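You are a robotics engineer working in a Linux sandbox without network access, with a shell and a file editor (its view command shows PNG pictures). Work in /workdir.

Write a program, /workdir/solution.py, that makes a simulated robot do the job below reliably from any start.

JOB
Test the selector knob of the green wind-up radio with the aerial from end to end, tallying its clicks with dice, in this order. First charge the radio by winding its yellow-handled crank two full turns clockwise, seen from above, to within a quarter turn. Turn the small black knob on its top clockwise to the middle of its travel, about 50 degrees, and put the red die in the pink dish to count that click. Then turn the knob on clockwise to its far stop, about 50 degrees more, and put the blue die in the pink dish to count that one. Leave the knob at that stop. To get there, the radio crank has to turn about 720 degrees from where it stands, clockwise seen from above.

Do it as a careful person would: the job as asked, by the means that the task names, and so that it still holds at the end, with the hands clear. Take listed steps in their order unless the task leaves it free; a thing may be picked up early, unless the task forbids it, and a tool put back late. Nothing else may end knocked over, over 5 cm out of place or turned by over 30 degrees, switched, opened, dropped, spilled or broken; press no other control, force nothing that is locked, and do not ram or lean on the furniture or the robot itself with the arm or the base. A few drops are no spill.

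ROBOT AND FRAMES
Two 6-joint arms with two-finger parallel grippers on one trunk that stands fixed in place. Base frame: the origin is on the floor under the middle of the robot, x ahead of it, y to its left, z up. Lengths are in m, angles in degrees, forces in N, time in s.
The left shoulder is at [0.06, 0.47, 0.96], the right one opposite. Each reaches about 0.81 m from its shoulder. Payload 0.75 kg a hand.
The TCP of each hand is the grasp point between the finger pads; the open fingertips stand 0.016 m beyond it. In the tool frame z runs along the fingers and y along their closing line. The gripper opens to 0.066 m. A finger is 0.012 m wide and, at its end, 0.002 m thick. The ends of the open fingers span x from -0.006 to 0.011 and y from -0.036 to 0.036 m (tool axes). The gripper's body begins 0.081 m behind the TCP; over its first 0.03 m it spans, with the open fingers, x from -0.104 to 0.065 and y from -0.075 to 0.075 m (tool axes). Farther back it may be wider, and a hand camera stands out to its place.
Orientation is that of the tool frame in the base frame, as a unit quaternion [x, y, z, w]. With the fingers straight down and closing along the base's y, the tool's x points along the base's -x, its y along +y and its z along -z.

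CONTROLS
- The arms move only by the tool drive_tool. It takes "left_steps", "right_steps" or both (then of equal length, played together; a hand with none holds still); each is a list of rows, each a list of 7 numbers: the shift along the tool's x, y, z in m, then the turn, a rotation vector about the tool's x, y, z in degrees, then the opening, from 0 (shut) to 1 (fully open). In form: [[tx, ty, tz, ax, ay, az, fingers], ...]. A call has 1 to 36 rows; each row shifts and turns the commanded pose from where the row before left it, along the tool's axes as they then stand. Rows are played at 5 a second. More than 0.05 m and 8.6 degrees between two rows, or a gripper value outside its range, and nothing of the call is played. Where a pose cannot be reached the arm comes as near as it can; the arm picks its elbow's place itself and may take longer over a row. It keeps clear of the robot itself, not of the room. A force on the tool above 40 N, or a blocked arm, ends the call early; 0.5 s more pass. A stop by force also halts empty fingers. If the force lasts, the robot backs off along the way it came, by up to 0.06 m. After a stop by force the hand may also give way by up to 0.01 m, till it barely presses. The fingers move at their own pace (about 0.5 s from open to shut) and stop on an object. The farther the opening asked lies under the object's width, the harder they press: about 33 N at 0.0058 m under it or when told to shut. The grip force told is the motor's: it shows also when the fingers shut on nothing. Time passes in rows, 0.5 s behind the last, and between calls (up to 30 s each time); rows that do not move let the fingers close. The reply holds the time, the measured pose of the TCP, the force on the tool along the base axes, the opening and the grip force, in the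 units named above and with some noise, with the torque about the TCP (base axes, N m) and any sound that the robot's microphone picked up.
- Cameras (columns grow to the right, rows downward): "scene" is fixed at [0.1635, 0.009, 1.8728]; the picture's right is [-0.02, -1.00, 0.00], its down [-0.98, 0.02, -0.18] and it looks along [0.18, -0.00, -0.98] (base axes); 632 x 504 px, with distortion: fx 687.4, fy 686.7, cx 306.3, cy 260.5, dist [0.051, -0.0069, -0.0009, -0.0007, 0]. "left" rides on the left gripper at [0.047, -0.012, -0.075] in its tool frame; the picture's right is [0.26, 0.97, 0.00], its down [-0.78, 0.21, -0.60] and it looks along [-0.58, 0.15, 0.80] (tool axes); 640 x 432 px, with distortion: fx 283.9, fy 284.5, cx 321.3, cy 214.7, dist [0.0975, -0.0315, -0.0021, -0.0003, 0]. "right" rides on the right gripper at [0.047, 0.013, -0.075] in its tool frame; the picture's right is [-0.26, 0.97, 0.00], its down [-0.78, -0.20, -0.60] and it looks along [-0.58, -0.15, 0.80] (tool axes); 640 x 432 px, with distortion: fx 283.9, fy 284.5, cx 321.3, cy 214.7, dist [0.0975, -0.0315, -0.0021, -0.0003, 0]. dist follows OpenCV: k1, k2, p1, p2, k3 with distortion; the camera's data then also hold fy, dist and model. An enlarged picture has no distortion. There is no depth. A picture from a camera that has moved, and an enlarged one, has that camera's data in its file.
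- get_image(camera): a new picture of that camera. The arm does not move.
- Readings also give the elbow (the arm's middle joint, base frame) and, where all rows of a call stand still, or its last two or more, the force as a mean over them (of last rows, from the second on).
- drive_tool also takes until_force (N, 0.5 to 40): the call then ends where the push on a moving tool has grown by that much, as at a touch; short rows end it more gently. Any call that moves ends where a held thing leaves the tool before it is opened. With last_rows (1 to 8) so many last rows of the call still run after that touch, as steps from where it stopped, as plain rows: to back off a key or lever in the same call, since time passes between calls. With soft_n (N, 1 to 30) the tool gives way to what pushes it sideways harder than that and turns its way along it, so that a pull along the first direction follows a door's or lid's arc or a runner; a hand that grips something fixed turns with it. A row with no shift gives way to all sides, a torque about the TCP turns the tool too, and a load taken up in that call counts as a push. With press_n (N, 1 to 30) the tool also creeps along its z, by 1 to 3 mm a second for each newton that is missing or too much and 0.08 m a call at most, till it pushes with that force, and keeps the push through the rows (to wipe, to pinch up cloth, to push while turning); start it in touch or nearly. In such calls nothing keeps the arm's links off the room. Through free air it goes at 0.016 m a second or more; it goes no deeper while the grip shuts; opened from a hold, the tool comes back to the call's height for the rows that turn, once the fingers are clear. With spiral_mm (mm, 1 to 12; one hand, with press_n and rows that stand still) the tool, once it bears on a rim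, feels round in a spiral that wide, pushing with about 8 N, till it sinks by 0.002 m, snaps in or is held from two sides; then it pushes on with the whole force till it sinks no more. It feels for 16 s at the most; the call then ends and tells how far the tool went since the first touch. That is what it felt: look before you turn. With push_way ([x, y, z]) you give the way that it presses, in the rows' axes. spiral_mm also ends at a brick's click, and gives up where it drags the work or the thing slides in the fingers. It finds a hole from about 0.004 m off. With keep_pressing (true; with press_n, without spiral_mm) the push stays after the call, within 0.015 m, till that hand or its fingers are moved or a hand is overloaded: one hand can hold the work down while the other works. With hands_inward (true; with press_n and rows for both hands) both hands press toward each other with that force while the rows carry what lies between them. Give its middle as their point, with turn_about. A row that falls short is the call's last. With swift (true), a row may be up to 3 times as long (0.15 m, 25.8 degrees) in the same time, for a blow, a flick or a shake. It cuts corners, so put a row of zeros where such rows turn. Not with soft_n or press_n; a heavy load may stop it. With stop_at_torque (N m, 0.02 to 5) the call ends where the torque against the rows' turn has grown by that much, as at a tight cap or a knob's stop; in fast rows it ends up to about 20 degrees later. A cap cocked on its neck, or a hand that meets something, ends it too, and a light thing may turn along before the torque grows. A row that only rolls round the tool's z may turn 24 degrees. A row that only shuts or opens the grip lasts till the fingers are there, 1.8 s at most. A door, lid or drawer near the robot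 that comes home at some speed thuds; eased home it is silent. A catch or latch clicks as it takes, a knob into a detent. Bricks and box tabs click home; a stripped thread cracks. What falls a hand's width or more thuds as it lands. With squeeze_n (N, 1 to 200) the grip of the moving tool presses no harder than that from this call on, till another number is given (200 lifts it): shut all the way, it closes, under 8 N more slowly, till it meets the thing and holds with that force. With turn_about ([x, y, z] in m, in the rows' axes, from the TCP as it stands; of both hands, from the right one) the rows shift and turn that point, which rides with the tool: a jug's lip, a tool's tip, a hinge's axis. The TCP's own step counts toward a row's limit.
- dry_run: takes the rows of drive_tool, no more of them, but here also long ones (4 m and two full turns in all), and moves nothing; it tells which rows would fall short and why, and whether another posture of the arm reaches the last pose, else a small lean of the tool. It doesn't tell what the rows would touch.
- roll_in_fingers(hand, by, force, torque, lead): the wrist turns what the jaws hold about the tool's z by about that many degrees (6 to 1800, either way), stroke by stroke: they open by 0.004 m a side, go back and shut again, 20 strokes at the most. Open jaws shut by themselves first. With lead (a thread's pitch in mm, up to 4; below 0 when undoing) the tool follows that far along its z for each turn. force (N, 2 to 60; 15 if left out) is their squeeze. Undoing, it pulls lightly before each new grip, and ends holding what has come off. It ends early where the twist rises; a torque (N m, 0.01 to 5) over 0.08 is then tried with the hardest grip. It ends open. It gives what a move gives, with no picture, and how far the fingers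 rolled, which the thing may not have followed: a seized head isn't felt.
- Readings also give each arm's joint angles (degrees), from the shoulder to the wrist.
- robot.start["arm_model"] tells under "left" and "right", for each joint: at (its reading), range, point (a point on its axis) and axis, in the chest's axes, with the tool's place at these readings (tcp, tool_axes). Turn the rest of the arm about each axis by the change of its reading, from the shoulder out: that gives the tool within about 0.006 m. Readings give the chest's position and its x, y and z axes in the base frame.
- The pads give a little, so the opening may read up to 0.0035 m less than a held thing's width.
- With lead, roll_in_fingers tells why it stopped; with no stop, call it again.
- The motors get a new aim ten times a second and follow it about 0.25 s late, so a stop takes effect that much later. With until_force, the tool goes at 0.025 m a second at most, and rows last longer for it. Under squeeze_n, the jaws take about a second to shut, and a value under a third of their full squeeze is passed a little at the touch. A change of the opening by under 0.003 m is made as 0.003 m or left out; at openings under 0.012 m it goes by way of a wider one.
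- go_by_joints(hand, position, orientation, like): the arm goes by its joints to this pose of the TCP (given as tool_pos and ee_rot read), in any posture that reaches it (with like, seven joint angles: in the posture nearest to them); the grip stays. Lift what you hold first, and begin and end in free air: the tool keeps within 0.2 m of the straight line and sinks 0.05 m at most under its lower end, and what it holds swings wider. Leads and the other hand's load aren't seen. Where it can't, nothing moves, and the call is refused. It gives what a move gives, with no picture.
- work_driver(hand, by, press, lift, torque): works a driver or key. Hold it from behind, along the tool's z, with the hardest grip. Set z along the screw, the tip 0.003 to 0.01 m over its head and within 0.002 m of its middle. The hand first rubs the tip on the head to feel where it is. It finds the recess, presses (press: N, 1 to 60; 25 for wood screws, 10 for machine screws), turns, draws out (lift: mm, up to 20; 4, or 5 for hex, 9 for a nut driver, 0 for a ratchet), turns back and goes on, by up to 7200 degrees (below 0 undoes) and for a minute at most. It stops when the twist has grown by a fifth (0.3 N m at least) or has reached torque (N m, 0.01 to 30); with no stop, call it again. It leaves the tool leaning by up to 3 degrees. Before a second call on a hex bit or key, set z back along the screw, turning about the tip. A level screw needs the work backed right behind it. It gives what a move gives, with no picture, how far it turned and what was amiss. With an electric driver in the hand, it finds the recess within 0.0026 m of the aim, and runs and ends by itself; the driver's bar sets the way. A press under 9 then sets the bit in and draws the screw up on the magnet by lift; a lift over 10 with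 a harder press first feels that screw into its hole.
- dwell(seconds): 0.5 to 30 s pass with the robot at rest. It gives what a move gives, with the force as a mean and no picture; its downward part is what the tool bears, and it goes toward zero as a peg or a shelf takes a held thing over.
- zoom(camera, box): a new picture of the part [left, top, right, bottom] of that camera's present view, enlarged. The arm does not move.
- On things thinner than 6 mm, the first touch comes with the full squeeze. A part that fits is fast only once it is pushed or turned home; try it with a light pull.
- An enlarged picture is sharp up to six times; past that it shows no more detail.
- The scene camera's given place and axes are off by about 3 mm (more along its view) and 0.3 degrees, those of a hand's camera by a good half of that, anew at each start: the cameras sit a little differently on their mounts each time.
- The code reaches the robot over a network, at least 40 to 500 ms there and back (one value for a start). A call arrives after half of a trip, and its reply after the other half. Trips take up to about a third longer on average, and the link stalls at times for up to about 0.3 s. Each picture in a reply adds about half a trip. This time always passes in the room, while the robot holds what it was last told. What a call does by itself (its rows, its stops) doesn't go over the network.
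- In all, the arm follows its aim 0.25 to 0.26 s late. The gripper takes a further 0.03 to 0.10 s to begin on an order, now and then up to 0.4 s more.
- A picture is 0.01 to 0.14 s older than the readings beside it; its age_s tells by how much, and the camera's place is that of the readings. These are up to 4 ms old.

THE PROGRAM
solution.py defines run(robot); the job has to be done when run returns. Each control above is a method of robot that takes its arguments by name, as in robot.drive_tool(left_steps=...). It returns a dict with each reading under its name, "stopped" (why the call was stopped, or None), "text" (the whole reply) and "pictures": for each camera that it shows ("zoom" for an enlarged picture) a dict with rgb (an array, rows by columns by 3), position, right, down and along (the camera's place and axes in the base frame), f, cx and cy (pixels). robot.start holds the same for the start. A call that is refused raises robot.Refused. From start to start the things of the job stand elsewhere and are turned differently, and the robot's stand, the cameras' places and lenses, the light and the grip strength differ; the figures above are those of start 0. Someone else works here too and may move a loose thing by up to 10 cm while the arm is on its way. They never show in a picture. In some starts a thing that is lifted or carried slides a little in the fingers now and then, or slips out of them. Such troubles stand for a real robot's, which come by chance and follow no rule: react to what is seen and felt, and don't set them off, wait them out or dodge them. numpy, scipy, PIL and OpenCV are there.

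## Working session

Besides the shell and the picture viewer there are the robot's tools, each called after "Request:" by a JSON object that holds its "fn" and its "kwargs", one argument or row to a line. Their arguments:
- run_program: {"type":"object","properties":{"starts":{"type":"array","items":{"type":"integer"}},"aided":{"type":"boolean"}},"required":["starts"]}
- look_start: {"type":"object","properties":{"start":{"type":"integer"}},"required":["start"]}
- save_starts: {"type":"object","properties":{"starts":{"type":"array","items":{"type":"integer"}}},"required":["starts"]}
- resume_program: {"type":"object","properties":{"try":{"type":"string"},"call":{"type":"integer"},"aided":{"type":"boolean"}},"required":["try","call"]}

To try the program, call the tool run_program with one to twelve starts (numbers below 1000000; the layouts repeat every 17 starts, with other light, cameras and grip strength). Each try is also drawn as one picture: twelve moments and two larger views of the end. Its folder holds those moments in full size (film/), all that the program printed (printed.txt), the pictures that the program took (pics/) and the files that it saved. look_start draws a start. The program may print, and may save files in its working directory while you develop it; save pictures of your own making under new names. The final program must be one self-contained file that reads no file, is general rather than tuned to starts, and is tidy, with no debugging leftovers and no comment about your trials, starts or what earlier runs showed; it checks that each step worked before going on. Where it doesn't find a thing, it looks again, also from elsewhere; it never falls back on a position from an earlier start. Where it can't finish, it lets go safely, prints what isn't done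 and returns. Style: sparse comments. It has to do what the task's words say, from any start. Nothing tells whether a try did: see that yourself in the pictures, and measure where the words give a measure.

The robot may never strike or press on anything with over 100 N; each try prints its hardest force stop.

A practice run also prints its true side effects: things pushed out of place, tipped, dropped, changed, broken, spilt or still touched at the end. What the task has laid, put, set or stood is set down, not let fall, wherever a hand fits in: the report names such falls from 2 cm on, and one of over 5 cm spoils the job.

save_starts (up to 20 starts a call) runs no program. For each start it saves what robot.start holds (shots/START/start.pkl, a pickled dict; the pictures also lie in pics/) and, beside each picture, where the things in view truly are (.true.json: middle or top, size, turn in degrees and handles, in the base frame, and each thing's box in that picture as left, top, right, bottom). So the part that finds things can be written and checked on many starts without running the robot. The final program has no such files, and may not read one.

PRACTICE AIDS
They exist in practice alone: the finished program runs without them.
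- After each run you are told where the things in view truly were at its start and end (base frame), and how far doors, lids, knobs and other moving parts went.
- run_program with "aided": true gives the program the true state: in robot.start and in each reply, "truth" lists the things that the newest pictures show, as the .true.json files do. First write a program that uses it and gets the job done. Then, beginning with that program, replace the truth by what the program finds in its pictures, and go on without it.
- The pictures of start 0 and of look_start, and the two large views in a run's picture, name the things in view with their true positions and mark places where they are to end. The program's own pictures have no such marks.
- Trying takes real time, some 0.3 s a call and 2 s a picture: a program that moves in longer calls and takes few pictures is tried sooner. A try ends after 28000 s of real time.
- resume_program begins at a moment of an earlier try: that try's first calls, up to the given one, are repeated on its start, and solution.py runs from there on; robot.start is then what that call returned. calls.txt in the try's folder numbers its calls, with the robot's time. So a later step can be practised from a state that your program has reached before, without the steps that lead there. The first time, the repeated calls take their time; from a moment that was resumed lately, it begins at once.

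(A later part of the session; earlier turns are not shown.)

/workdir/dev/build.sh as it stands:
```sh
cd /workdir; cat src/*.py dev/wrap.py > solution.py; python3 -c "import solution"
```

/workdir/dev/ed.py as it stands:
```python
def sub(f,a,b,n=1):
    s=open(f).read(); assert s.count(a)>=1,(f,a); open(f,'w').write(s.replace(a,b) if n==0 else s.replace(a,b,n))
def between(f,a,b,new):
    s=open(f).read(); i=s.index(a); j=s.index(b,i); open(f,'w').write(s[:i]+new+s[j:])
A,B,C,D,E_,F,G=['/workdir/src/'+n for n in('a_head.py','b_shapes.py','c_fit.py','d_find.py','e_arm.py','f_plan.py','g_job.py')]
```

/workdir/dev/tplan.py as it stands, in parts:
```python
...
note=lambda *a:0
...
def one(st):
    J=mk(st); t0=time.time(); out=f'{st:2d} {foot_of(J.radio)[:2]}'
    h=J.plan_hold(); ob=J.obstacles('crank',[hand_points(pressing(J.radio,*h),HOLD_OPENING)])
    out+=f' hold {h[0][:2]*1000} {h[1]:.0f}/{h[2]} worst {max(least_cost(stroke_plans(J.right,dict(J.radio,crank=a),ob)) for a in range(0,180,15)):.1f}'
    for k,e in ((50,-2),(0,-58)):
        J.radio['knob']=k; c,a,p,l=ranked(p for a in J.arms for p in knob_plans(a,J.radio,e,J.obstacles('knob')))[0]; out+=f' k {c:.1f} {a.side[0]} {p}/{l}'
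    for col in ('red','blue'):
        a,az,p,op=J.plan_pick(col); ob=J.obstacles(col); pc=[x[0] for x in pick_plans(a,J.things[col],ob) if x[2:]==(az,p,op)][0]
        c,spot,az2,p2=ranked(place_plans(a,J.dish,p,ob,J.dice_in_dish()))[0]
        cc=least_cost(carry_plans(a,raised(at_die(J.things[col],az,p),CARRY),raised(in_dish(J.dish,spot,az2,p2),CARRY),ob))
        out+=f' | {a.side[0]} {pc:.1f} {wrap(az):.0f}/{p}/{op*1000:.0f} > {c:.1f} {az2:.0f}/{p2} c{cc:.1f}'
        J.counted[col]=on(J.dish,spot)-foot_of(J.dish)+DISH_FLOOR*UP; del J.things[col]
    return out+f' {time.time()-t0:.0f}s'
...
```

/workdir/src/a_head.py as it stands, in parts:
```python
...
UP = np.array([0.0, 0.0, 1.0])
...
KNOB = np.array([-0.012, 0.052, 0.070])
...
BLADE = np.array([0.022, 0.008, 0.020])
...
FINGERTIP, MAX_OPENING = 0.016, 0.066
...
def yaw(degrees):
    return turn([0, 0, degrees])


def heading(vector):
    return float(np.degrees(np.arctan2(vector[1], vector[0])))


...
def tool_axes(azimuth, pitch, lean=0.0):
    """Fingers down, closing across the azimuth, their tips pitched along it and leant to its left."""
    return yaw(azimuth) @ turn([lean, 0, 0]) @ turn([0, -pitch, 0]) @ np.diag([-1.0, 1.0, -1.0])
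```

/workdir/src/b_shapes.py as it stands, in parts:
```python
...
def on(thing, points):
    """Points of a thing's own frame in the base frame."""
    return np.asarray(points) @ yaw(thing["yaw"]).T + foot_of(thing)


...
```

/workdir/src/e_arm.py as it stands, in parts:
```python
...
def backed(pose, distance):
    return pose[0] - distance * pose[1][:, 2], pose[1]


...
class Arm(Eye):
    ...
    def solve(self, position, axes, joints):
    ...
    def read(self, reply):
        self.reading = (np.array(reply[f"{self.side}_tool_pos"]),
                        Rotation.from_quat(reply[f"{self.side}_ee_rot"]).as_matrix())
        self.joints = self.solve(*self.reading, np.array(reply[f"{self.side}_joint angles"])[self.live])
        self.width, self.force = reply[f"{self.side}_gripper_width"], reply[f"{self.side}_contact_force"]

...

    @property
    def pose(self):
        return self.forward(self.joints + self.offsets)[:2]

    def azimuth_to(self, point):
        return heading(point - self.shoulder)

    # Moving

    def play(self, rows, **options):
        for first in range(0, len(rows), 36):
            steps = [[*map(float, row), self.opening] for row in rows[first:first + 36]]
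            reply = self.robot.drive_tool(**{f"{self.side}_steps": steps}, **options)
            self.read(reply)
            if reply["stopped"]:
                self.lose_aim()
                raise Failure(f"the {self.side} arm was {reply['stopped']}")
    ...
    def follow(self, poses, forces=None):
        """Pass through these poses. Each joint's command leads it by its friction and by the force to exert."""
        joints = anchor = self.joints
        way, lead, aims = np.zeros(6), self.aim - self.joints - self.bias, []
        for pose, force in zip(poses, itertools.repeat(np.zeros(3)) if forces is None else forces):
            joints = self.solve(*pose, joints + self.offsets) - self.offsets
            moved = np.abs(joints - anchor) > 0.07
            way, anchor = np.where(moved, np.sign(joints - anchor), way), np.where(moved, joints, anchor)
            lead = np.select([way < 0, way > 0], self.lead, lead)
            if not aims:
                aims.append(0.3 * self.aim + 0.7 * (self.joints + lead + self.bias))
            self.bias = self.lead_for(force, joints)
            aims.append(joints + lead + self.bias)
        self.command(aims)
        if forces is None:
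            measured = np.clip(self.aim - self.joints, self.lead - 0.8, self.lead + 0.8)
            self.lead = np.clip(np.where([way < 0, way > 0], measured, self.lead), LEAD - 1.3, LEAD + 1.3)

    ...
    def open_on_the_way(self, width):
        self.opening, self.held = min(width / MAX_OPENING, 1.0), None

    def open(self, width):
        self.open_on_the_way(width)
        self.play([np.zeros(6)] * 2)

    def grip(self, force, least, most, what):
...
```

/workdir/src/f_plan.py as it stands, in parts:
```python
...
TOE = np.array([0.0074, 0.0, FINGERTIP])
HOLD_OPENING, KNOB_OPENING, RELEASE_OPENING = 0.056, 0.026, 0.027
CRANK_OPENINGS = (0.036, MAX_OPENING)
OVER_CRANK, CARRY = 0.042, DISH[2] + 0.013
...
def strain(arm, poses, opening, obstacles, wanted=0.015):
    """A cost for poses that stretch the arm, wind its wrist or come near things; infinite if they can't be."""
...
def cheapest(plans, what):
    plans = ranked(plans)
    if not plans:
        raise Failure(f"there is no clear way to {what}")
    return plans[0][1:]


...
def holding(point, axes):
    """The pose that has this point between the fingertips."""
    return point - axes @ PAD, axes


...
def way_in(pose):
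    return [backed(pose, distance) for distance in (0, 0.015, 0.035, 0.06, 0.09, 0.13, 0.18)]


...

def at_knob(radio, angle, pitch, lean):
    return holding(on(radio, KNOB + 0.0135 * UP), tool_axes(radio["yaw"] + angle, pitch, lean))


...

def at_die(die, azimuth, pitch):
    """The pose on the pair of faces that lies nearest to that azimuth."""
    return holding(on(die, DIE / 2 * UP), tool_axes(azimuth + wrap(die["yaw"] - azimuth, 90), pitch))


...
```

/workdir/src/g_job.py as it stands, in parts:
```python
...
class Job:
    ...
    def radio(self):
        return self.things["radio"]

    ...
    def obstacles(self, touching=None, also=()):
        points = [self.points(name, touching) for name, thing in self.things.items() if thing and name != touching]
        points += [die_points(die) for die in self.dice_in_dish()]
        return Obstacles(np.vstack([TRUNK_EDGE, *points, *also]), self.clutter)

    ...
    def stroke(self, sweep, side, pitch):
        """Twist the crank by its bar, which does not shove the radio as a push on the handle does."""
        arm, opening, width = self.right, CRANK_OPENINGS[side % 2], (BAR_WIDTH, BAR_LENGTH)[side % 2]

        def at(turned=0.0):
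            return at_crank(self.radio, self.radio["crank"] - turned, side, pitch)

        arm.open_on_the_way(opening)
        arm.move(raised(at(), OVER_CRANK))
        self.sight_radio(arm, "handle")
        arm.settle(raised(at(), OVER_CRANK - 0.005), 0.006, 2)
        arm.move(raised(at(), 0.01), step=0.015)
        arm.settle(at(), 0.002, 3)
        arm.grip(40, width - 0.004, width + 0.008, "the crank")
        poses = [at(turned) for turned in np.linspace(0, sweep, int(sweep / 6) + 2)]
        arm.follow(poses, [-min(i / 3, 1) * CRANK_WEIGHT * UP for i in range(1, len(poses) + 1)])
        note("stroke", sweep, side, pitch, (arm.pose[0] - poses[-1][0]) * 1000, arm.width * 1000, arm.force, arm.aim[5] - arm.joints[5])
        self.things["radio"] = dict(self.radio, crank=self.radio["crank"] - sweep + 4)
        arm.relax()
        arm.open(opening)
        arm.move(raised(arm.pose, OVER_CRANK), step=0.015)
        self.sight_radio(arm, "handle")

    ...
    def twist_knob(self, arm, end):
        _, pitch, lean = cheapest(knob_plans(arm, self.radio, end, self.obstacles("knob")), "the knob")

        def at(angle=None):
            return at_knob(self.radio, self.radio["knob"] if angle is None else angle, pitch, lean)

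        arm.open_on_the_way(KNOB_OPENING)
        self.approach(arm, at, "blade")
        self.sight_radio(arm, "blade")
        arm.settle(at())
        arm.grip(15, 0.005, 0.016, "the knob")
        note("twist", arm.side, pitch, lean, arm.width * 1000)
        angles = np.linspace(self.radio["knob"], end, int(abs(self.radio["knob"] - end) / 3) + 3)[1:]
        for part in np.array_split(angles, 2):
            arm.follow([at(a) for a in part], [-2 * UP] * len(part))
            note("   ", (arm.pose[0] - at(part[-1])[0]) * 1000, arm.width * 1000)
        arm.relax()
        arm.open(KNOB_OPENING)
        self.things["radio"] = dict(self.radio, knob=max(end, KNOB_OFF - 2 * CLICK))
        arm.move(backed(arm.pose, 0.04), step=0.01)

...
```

```bash
cd /workdir; for d in $(ls -d runs/*|tail -2); do echo $d; grep -v sight $d/notes.txt | cut -c1-200; done
```

```text
runs/015_start0
#1 TRUE [550.0 -130.0 -0.0 0.0 0.0]
#8 survey {ra:(549 -99 746 y-0.3 c-89.5 k47.6) di:(534 150 750 y-7.8) re:(349 190 750 y15.5) bl:(340 105 750 y46.0)}
#8 hold [-10.0 52.0 70.0] -61.9 57
#12 look left {bo:0.82 ha:0.60 di:0.93 bl:0.76 po:0.93} [-1.4 -0.4 1.4 5.0 -1.4 1.0] (551 -101 746 y-0.9 c-90.8 k47.9)
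#21 press [1.6 0.7 0.1] [-2.1 1.3 9.6]
#22 press [1.9 0.6 0.0] [2.0 -0.7 15.6]
#23 press [1.5 0.9 -0.1] [8.5 -5.3 19.3]
#26 look right {bo:0.75 ha:1.00 di:0.92 bl:0.88 po:0.79} [-0.3 -1.0 1.4 1.4 -2.2 0.1] (551 -98 747 y-0.1 c-88.6 k48.9)
#32 TRUE [549.0 -130.0 -0.7 87.9 0.0]
#32 stroke 90.4 2 29 [3.2 -4.1 -0.3] 11.2 [-12.4 -16.7 10.8] 1.4
#42 TRUE [549.0 -130.0 -0.7 160.2 0.0]
#42 stroke 76.2 3 36 [-1.2 -2.0 -2.0] 50.2 [-12.0 -14.0 10.6] 0.79
#53 TRUE [550.0 -130.0 -0.0 161.8 0.0]
#54 TRUE [549.0 -130.0 -0.7 261.2 0.0]
#54 stroke 102.5 0 36 [0.3 -2.6 1.2] 11.6 [-22.7 -20.9 10.6] 1.9
#65 TRUE [550.0 -130.0 -0.7 262.8 0.0]
#66 TRUE [550.0 -130.0 -0.7 358.7 0.0]
#66 stroke 97.2 1 36 [1.0 -4.5 -2.5] 50.5 [-12.4 -15.3 9.2] 1.6
#76 TRUE [550.0 -130.0 -0.7 357.0 0.0]
#77 TRUE [550.0 -130.0 -0.7 449.3 0.0]
#77 stroke 91.1 2 29 [-0.3 -2.2 -0.3] 11.6 [-11.6 -15.5 10.2] 0.94
#88 TRUE [549.0 -131.0 -1.4 521.2 0.0]
#88 stroke 75.3 3 36 [-2.4 -1.6 -3.0] 50.2 [-15.7 -15.1 7.8] 1.3
#100 TRUE [549.0 -132.0 -1.5 619.6 0.0]
#100 stroke 101.8 0 36 [-1.6 -1.6 -0.3] 11.6 [-18.2 -16.5 12.2] 1.1
#110 TRUE [549.0 -132.0 -1.4 622.3 0.0]
#111 TRUE [549.0 -132.0 -1.4 643.5 0.0]
#111 stroke 24.6 0 29 [1.9 -0.5 0.7] 11.6 [-12.9 -14.2 8.4] 1.2
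#122 TRUE [549.0 -132.0 -1.4 721.0 0.0]
#122 stroke 78.6 1 29 [-0.2 -2.2 -0.2] 50.5 [-16.6 -16.6 6.5] 1.7
#126 wound 722.4
#140 survey {ra:(549 -102 746 y-1.7 c-90.8 k48.1) di:(534 150 750 y-7.7) re:(349 190 750 y15.4) bl:(340 105 750 y45.8)}
#143 look right {bo:0.83 ha:1.00 di:1.00 bl:0.93 po:0.86} [0.2 -0.7 1.6 1.1 -3.0 0.4] (551 -100 745 y-1.0 c-90.1 k48.8)
#144 knob {bo:0.53 ha:0.00 di:0.96 bl:0.81 po:1.00} 52.5
#154 twist right 30 6 9.9
#155 TRUE [548.0 -133.0 -0.8 721.2 24.9]
#155     [-0.7 -0.4 0.9] 9.9
#156 TRUE [548.0 -133.0 -0.8 721.2 52.9]
#156     [0.1 -0.8 0.9] 9.9
#162 look right {bo:0.80 ha:0.97 di:0.95 bl:0.56 po:0.64} [0.2 -0.5 1.7 0.9 -3.4 0.4] (552 -100 745 y-0.3 c-90.8 k-2.1)
#163 knob {bo:0.40 ha:0.00 di:0.95 bl:1.00 po:0.93} -2.8
#170 survey {ra:(547 -102 746 y-1.3 c-90.7 k-2.0) di:(534 150 750 y82.2) re:(349 190 750 y15.5) bl:(340 104 750 y45.7)}
#170 pick left -74.5 16 0.04
#174 die [-6.9 -8.2 -2.4] 0.79 1.00
#177 die [2.3 4.6 -0.1] 0.77 0.90
#183 grip [-2.7 1.5 -2.0] 17.2
#186 dish [-8.3 -9.4 -3.8] -1.1 {di:0.73}
#186 place [0.0 -20.0 0.0] -14.0 16 17.2
#188 down [-1.0 0.9 -3.5] 17.2
#192 counted {re:[14.9 -8.1 4.0]}
#199 survey {ra:(547 -102 746 y-1.3 c-90.7 k-1.8) di:(534 150 750 y82.2) bl:(340 104 750 y46.3)}
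#202 look right {bo:0.85 ha:0.93 di:0.90 bl:0.53 po:1.00} [0.2 -0.8 1.8 1.0 -3.0 0.7] (549 -101 745 y-0.7 c-90.2 k-1.5)
#203 knob {bo:0.40 ha:0.00 di:1.00 bl:0.90 po:0.86} -2.8
#210 TRUE [548.0 -131.0 -1.5 721.2 52.5]
#211 TRUE [549.0 -128.0 -2.1 721.2 52.5]
#214 FAILURE the fingers did not close on the knob
#226 survey {ra:(549 -97 746 y-2.3 c-90.6 k-1.4) di:(534 150 750 y82.2) bl:(340 104 750 y45.9)}
#230 look left {bo:0.80 ha:0.82 di:0.90 bl:0.83 po:0.64} [-1.8 -0.6 1.1 5.3 -1.0 1.6] (550 -100 746 y-2.8 c-91.8 k-1.4)
#231 knob {bo:0.67 ha:0.00 di:0.81 bl:1.00 po:1.00} -3.0
#242 twist left 50 -6 9.6
#243 TRUE [549.0 -128.0 -2.1 721.2 77.1]
#243     [1.4 0.1 4.3] 9.9
#244 TRUE [543.0 -129.0 -4.2 721.2 100.0]
#244     [3.7 2.5 6.0] 10.9
#250 look left {bo:0.85 ha:0.58 di:0.92 bl:0.80 po:0.93} [-1.8 -0.4 1.1 4.1 -1.7 2.8] (552 -101 747 y-5.6 c-94.9 k-50.9)
#251 knob {bo:0.43 ha:0.00 di:0.88 bl:1.00 po:0.93} -51.4
#259 survey {ra:(543 -99 746 y-5.8 c-90.8 k-45.4) di:(534 150 750 y82.2) bl:(340 104 750 y46.2)}
#259 pick left -43.8 0 0.04
#264 die [6.2 -1.7 -5.7] 0.07 0.98
#267 die [0.1 1.7 0.9] 0.14 0.98
#272 grip [-0.1 0.9 -1.9] 17.2
#275 dish [6.7 -0.3 -3.0] 0.55 {di:0.80}
#275 place [0.0 20.0 0.0] -14.0 0 17.2
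#277 down [-0.6 1.4 -3.0] 17.2
#281 counted {re:[20.6 -7.6 4.0] bl:[-17.0 -1.3 4.0]}
#281 FAILURE a pose is out of the left arm's reach
#284 FAILURE a pose is out of the left arm's reach
#285 FAILURE a pose is out of the left arm's reach
#286 FAILURE a pose is out of the left arm's reach
#287 FAILURE a pose is out of the left arm's reach
runs/015_start9
#1 TRUE [500.0 -180.0 -0.0 0.0 0.0]
#11 survey {ra:(498 -151 742 y-0.1 c-88.4 k48.2) di:(394 28 750 y17.2) re:(404 135 750 y41.7) bl:(391 -131 750 y-1.3)}
#11 hold [-10.0 44.0 70.0] -68.3 57
#15 look left {bo:0.81 ha:0.55 di:1.00 bl:0.78 po:0.93} [-0.1 0.4 0.6 0.0 1.2 -1.9] (499 -152 742 y-0.5 c-91.1 k48.5)
#24 press [-2.0 0.7 -0.1] [5.8 -6.2 1.9]
#25 press [-3.4 0.9 -0.2] [9.0 -8.2 6.3]
#26 press [-5.6 3.3 -0.5] [-0.7 0.7 16.8]
#29 look right {bo:0.74 ha:1.00 di:0.88 bl:0.61 po:0.93} [-1.1 0.0 1.5 4.6 -1.4 1.6] (498 -147 743 y0.2 c-90.3 k50.1)
#35 TRUE [500.0 -180.0 -0.0 82.6 0.0]
#35 stroke 82.1 2 22 [-1.3 -0.1 0.2] 11.4 [-11.3 -10.1 9.2] 1.2
#46 TRUE [499.0 -180.0 -0.7 157.9 0.0]
#46 stroke 76.1 3 36 [-1.6 -1.8 -2.4] 50.4 [-7.1 -10.1 8.7] 1.3
#56 TRUE [500.0 -180.0 -0.0 253.6 0.0]
#56 stroke 98.1 0 29 [-0.4 -1.3 -0.7] 11.4 [-9.7 -11.1 10.4] 1.2
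#67 TRUE [500.0 -180.0 -0.0 352.8 0.0]
#67 stroke 99.0 1 22 [-0.2 -3.9 -1.9] 50.5 [-5.5 -9.4 5.1] 0.42
#78 TRUE [499.0 -180.0 -0.7 443.9 0.0]
#78 stroke 90.4 2 22 [-0.7 -1.0 0.2] 11.4 [-11.3 -10.9 10.4] 0.85
#88 TRUE [499.0 -180.0 -0.7 518.7 0.0]
#88 stroke 73.3 3 36 [-1.7 -0.1 0.9] 50.5 [-5.1 -7.9 9.1] -0.52
#99 TRUE [498.0 -181.0 -1.4 622.1 0.0]
#99 stroke 104.3 0 29 [-0.7 -2.2 -1.3] 10.9 [-3.2 -8.1 4.5] 1.0
#111 TRUE [497.0 -181.0 -2.1 720.1 0.0]
#111 stroke 97.6 1 22 [1.0 -3.5 -1.8] 50.4 [-9.4 -9.5 10.1] 0.76
#115 wound 720.9
#128 survey {ra:(496 -153 741 y-1.8 c-88.8 k48.0) di:(394 28 750 y17.3) re:(404 135 750 y43.6) bl:(391 -131 750 y89.3)}
#131 look right {bo:0.79 ha:0.95 di:0.92 bl:0.93 po:0.86} [-1.3 0.0 1.5 3.5 -1.2 2.6] (497 -151 742 y-1.6 c-88.8 k48.7)
#132 knob {bo:0.57 ha:0.00 di:1.00 bl:0.80 po:1.00} 51.7
#143 twist right 30 0 8.9
#144 TRUE [497.0 -182.0 -2.1 720.3 26.8]
#144     [-1.4 0.3 -1.8] 8.9
#145 TRUE [497.0 -182.0 -2.1 720.3 52.0]
#145     [-1.0 -0.3 -2.5] 8.9
#151 look right {bo:0.80 ha:0.93 di:0.85 bl:0.61 po:1.00} [-1.3 0.1 1.6 3.5 -1.6 2.5] (498 -151 742 y-1.5 c-89.4 k-1.8)
#152 knob {bo:0.40 ha:0.00 di:1.00 bl:0.94 po:0.93} -1.9
#158 survey {ra:(496 -153 742 y-1.9 c-88.7 k1.2) di:(394 28 750 y17.8) re:(404 135 750 y45.0) bl:(391 -131 750 y-1.4)}
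#158 pick left -45.0 16 0.04
#162 die [-3.1 -2.4 -6.5] -0.48 0.98
#165 die [0.7 2.8 -0.4] 0.41 0.88
#172 grip [0.6 0.7 -1.2] 17.1
#175 dish [-6.4 -3.4 -7.0] -0.11 {di:0.90}
#175 place [0.0 -20.0 0.0] -72.9 16 17.1
#177 down [-1.7 0.9 -2.8] 17.1
#181 counted {re:[2.7 -22.1 4.0]}
#187 survey {ra:(496 -153 742 y-1.9 c-88.7 k1.2) di:(394 28 750 y17.4) bl:(391 -131 750 y89.3)}
#190 look right {bo:0.79 ha:0.95 di:0.90 bl:0.74 po:1.00} [-1.3 -0.1 1.7 3.4 -1.4 2.6] (497 -153 741 y-1.6 c-89.0 k0.3)
#191 knob {bo:0.37 ha:0.00 di:0.95 bl:1.00 po:0.93} -1.7
#199 TRUE [500.0 -180.0 -2.8 720.3 52.0]
#202 twist right 10 18 12.6
#203 TRUE [500.0 -180.0 -2.8 720.3 77.9]
#203     [0.4 -0.4 2.8] 12.6
#204 TRUE [500.0 -180.0 -2.8 720.3 100.0]
#204     [0.1 -1.1 2.7] 13.3
#210 look right {bo:0.74 ha:0.95 di:0.93 bl:0.73 po:0.50} [-1.3 -0.2 1.8 3.5 -1.3 2.5] (499 -151 742 y-2.5 c-89.3 k-49.8)
#211 knob {bo:0.23 ha:0.00 di:0.93 bl:1.00 po:0.86} -48.4
#217 survey {ra:(499 -152 741 y-3.0 c-88.7 k-43.1) di:(394 28 750 y17.4) bl:(391 -131 750 y-0.7)}
#217 pick right -0.67 24 0.04
#222 die [1.6 0.5 -7.1] -0.10 1.00
#225 die [-0.4 -0.7 0.6] -0.21 0.98
#228 grip [1.4 0.1 -0.0] 17.1
#231 dish [4.8 0.9 -6.7] 0.58 {di:1.00}
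#231 place [0.0 20.0 0.0] 96.2 24 17.1
#233 down [-0.8 -0.8 -1.2] 17.1
#237 counted {bl:[-5.5 17.1 4.0]}
#244 survey {ra:(499 -152 742 y-3.0 c-88.6 k-42.8) di:(394 27 750 y17.8) re:(398 9 750 y17.8)}
```

View /workdir/runs/015_start0/film.png

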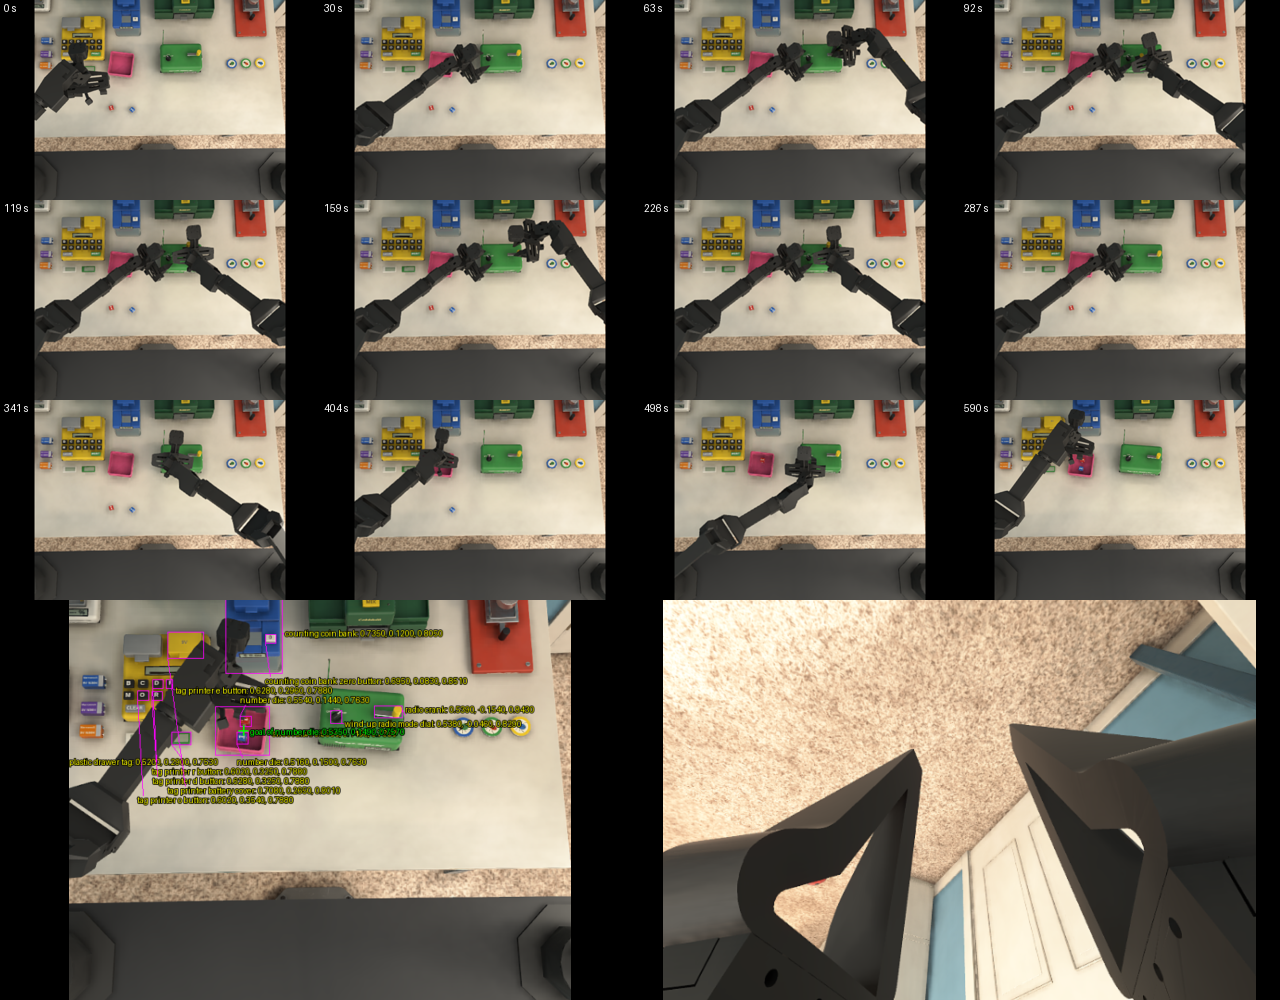

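```bash
cd /workdir && sed -n '/^#203/,/^#214/p' runs/015_start0/notes.txt | cut -c1-200; python3 - <<'E'
import pickle
L=pickle.load(open('runs/015_start0/log.pkl','rb'))
for i in range(203,217):
    n,k,r=L[i]
    print(i,n,{a:(len(b) if isinstance(b,list) else b) for a,b in k.items()}, r.get('right_tool_pos'), r.get('right_gripper_width'), r.get('right_finger_force'), r.get('right_contact_force'), r.get('stopped'))
E
```

```text
#203 knob {bo:0.40 ha:0.00 di:1.00 bl:0.90 po:0.86} -2.8
#205 sight right {bo:0.53 ha:0.00 di:1.00 bl:0.86 po:0.86} [0.2 -0.9 1.8 1.4 -2.8 1.0] (551 -99 745 y-0.4 c-90.2 k-2.7)
#209 sight right {bo:0.62 ha:0.08 di:0.50 bl:0.86 po:0.93} [0.2 -1.1 1.8 1.5 -2.3 1.0] (552 -97 745 y-0.8 c-90.2 k-3.2)
#210 TRUE [548.0 -131.0 -1.5 721.2 52.5]
#211 TRUE [549.0 -128.0 -2.1 721.2 52.5]
#214 FAILURE the fingers did not close on the knob
203 zoom {'camera': 'right', 'box': 4} None None None None None
204 drive_tool {'right_steps': 14} [0.5279, -0.0692, 0.8648] 0.0257 0.1 [-18.8, -15.2, 0.7] None
205 get_image {'camera': 'right'} None None None None None
206 drive_tool {'right_steps': 4} [0.5348, -0.0639, 0.8551] 0.0257 0.1 [-22.0, -16.7, 0.6] None
207 drive_tool {'right_steps': 5} [0.5425, -0.058, 0.8395] 0.0261 1.7 [-5.0, -5.4, 4.6] None
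208 drive_tool {'right_steps': 3} [0.5413, -0.0579, 0.8376] 0.0257 0.1 [26.1, 16.7, 0.0] None
209 get_image {'camera': 'right'} None None None None None
210 drive_tool {'right_steps': 3} [0.5421, -0.0569, 0.8379] 0.0261 1.0 [-23.8, -20.8, 4.7] None
211 drive_tool {'right_steps': 3} [0.5446, -0.0546, 0.8378] 0.0261 0.4 [-23.0, -20.4, 5.2] None
212 drive_tool {'right_steps': 3} [0.5443, -0.0542, 0.8377] 0.0261 1.1 [20.6, 13.9, 0.6] None
213 drive_tool {'right_steps': 3} [0.5421, -0.0551, 0.8377] 0.0254 0.0 [25.5, 17.3, -0.3] None
214 drive_tool {'right_steps': 4, 'squeeze_n': 15} [0.5417, -0.0556, 0.8369] 0.0215 12.6 [25.6, 16.7, 0.1] None
215 drive_tool {'right_steps': 4} [0.5417, -0.0555, 0.837] 0.0215 12.8 [14.6, 9.1, 0.2] None
216 drive_tool {'right_steps': 2} [0.5414, -0.0524, 0.8401] 0.037 0.0 [4.5, 3.2, 2.3] None
```

```bash
cd /workdir && python3 - <<'E'
exec(open('/workdir/dev/ed.py').read())
between(F,'def at_knob(','def at_die(','''def at_knob(radio, angle, side, pitch, lean):
    """The pose across the knob's blade for side 0, on its ends for 1 and -1."""
    return holding(on(radio, KNOB + 0.0135 * UP), tool_axes(radio["yaw"] + angle + 90 * side, pitch, lean))


def knob_plans(arm, radio, end, obstacles):
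    for side, pitch, lean in itertools.product((0, 1, -1), range(10, 51, 8), (-8, -4, 0, 4, 8)):
        poses = [at_knob(radio, angle, side, pitch, lean) for angle in np.linspace(radio["knob"], end, 5)]
        poses += way_in(poses[0])[2:] + way_in(poses[-1])[2:]
        cost = strain(arm, poses, KNOB_OPENINGS[side % 2], obstacles)
        yield cost + (lean / 8) ** 2 + ((pitch - 15) / 25) ** 2 + 0.3 * abs(side), arm, side, pitch, lean


''')
sub(F,'HOLD_OPENING, KNOB_OPENING, RELEASE_OPENING = 0.056, 0.026, 0.027\nCRANK_OPENINGS = (0.036, MAX_OPENING)','HOLD_OPENING, RELEASE_OPENING = 0.056, 0.027\nCRANK_OPENINGS, KNOB_OPENINGS = (0.036, MAX_OPENING), (0.028, 0.04)')
sub(G,'''        _, pitch, lean = cheapest(knob_plans(arm, self.radio, end, self.obstacles("knob")), "the knob")
''','''        _, side, pitch, lean = cheapest(knob_plans(arm, self.radio, end, self.obstacles("knob")), "the knob")
        opening, width = KNOB_OPENINGS[side % 2], BLADE[1 - side % 2]
''')
sub(G,'else angle, pitch, lean)','else angle, side, pitch, lean)')
sub(G,'arm.open_on_the_way(KNOB_OPENING)','arm.open_on_the_way(opening)')
sub(G,'arm.grip(15, 0.005, 0.016, "the knob")','arm.grip(15, width - 0.004, width + 0.008, "the knob")')
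sub(G,'note("twist", arm.side, pitch','note("twist", arm.side, side, pitch')
sub(G,'arm.open(KNOB_OPENING)','arm.open(opening)')
sub(E_,'''    # Moving
''','''    def within_reach(self, pose):
        """The pose, drawn in level towards the shoulder if the arm would be fully stretched."""
        way = backed(pose, self.hand_length)[0] - self.shoulder
        excess = np.hypot(*way[:2]) - np.sqrt(max((self.span - 0.006) ** 2 - way[2] ** 2, 0))
        return pose[0] - max(excess, 0) * yaw(heading(way))[:, 0], pose[1]

    # Moving
''')
sub(E_,'joints = self.solve(*pose, joints + self.offsets) - self.offsets','joints = self.solve(*self.within_reach(pose), joints + self.offsets) - self.offsets')
sub('/workdir/dev/tplan.py',"c,a,p,l=ranked","c,a,s,p,l=ranked"); sub('/workdir/dev/tplan.py',"{a.side[0]} {p}/{l}","{a.side[0]}{s} {p}/{l}")
E
python3 dev/tplan.py; sh dev/build.sh
```

```text
 0 [ 0.55 -0.1 ] hold [-10.  52.] -62/57 worst 7.9 k 1.2 r0 34/4 k 3.0 r1 26/-4 | l 0.1 -74/16/40 > 0.7 -14/16 c0.5 | l 0.3 -44/0/40 > 2.1 -14/0 c0.4 6s
 1 [ 0.5  -0.05] hold [-10.  44.] -63/57 worst 3.7 k 1.6 r0 34/4 k 1.3 l0 34/-4 | l 0.4 -100/16/40 > 1.0 -11/16 c0.6 | l 0.4 2/0/40 > 2.3 -11/0 c0.2 6s
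 2 [ 0.55 -0.1 ] hold [-10.  52.] -62/57 worst 7.9 k 1.2 r0 34/4 k 2.9 r1 26/-4 | l 0.2 -17/24/40 > 2.2 -55/24 c2.2 | l 0.7 2/0/40 > 7.7 -55/10 c2.7 6s
 3 [ 0.5  -0.05] hold [-10.  44.] -63/57 worst 3.8 k 1.6 r0 34/4 k 1.3 l0 34/-4 | l 0.1 -49/8/40 > 1.3 5/8 c0.3 | l 0.4 -19/0/40 > 1.2 5/0 c0.2 7s
 4 [ 0.5 -0.1] hold [-10.  44.] -66/57 worst 2.2 k 0.6 r0 26/0 k 1.5 r1 26/0 | l 0.5 -39/16/40 > 0.7 -60/16 c0.6 | l 0.3 -72/0/40 > 1.5 -60/0 c0.1 8s
 5 [ 0.55 -0.1 ] hold [-10.  52.] -62/57 worst 7.9 k 1.2 r0 34/4 k 2.9 r1 26/-4 | l 0.3 -31/24/40 > 0.7 -22/24 c0.7 | l 3.8 -79/16/40 > 6.3 -22/16 c2.5 7s
 6 [ 0.55 -0.1 ] hold [-10.  52.] -62/57 worst 7.9 k 1.2 r0 34/4 k 2.9 r1 26/-4 | l 0.5 -1/24/40 > 2.7 -55/24 c2.3 | l 0.2 -87/16/40 > 9.6 -75/16 c1.4 5s
 7 [ 0.5 -0.1] hold [-10.  44.] -66/57 worst 2.1 k 0.6 r0 26/0 k 1.5 r1 26/0 | l 0.0 -47/16/40 > 0.7 -27/16 c0.6 | l 0.3 -85/0/40 > 1.2 -27/0 c0.1 8s
 8 [ 0.5 -0.1] hold [-10.  44.] -66/57 worst 2.2 k 0.6 r0 26/0 k 1.5 r1 26/0 | l 0.4 -86/24/40 > 0.7 -17/24 c1.1 | l 0.3 -4/8/40 > 2.3 -17/8 c0.3 8s
 9 [ 0.5  -0.15] hold [-10.  44.] -68/57 worst 2.6 k 0.5 r0 26/0 k 1.5 r1 26/0 | l 0.0 -46/16/40 > 0.7 -72/16 c0.6 | r 0.4 -2/24/40 > 2.2 96/24 c1.2 8s
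10 [ 0.5 -0.1] hold [-10.  44.] -66/57 worst 2.1 k 0.6 r0 26/0 k 1.5 r1 26/0 | l 0.1 -13/16/40 > 1.1 -84/16 c0.6 | l 0.2 -70/8/40 > 2.1 -84/8 c0.4 8s
11 [ 0.5  -0.15] hold [-10.  44.] -68/57 worst 2.6 k 0.5 r0 26/0 k 1.5 r1 26/0 | l 0.2 -14/16/40 > 0.7 -25/16 c0.5 | l 0.3 -66/0/40 > 1.1 -25/0 c0.1 9s
12 [ 0.5 -0.1] hold [-10.  44.] -66/57 worst 2.2 k 0.6 r0 26/0 k 1.5 r1 26/0 | l 0.0 -40/16/40 > 1.2 -20/16 c0.6 | l 0.3 -91/8/40 > 4.2 -0/8 c0.5 8s
13 [ 0.5 -0.1] hold [-10.  44.] -66/57 worst 2.2 k 0.6 r0 26/0 k 1.5 r1 26/0 | l 0.1 -39/24/40 > 1.3 -43/24 c0.7 | l 3.1 -42/8/40 > 4.0 -43/8 c1.8 8s
14 [ 0.5  -0.15] hold [-10.  44.] -68/57 worst 2.6 k 0.5 r0 26/0 k 1.5 r1 26/0 | l 0.3 -29/24/40 > 1.6 -42/24 c1.3 | l 0.1 -53/8/40 > 5.9 -42/8 c2.1 7s
15 [ 0.5 -0.1] hold [-10.  44.] -66/57 worst 2.2 k 0.6 r0 26/0 k 1.5 r1 26/0 | l 0.2 -75/24/40 > 1.2 1/24 c1.0 | l 0.1 -46/8/40 > 3.2 1/8 c0.3 8s
16 [ 0.5 -0.1] hold [-10.  44.] -66/57 worst 2.2 k 0.6 r0 26/0 k 1.5 r1 26/0 | l 0.9 -82/0/40 > 1.4 -1/0 c0.7 | l 0.2 -83/8/40 > 1.4 -1/8 c0.7 4s
```

```bash
cd /workdir && cat > dev/sm.py <<'E'
import sys,glob,re,pickle,numpy as np
pat=sys.argv[1]
for d in sorted(glob.glob(f'runs/{pat}_*'),key=lambda d:int(d.split('start')[1])):
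    N=open(d+'/notes.txt').read().split('\n'); print('==',d,open(d+'/printed.txt').read().strip()[:200])
    tr=[l for l in N if ' TRUE' in l]
    if tr: print('  true',tr[0].split('TRUE')[1],'->',tr[-1].split('TRUE')[1])
    pr=[l.split('press')[1] for l in N if ' press ' in l]; print('  press',pr[2:3],'knob',[l.split()[-1] for l in N if ' knob {' in l],'twist',[l.split('twist ')[1] for l in N if 'twist' in l])
    print('  '+' '.join(l.split(' ',1)[1].replace('.0 ',' ') for l in N if re.match(r'#\d+ (pick|grip|down|counted) ',l)))
    for l in N:
        if re.match(r'#\d+ (FAILURE|CRASH|search|SOUND)',l) or 'None' in l: print('  !',l[:230])
    L=pickle.load(open(d+'/log.pkl','rb'))
    f=[max(np.linalg.norm(r[s+'_contact_force']) for s in('left','right')) if 'left_contact_force' in r else 0 for _,_,r in L]
    print('  maxF',round(max(f)),'at',int(np.argmax(f)),'stops',[(i,r['stopped'][:70]) for i,(_,_,r) in enumerate(L) if r.get('stopped')])
E
```

```text
(no output)
```

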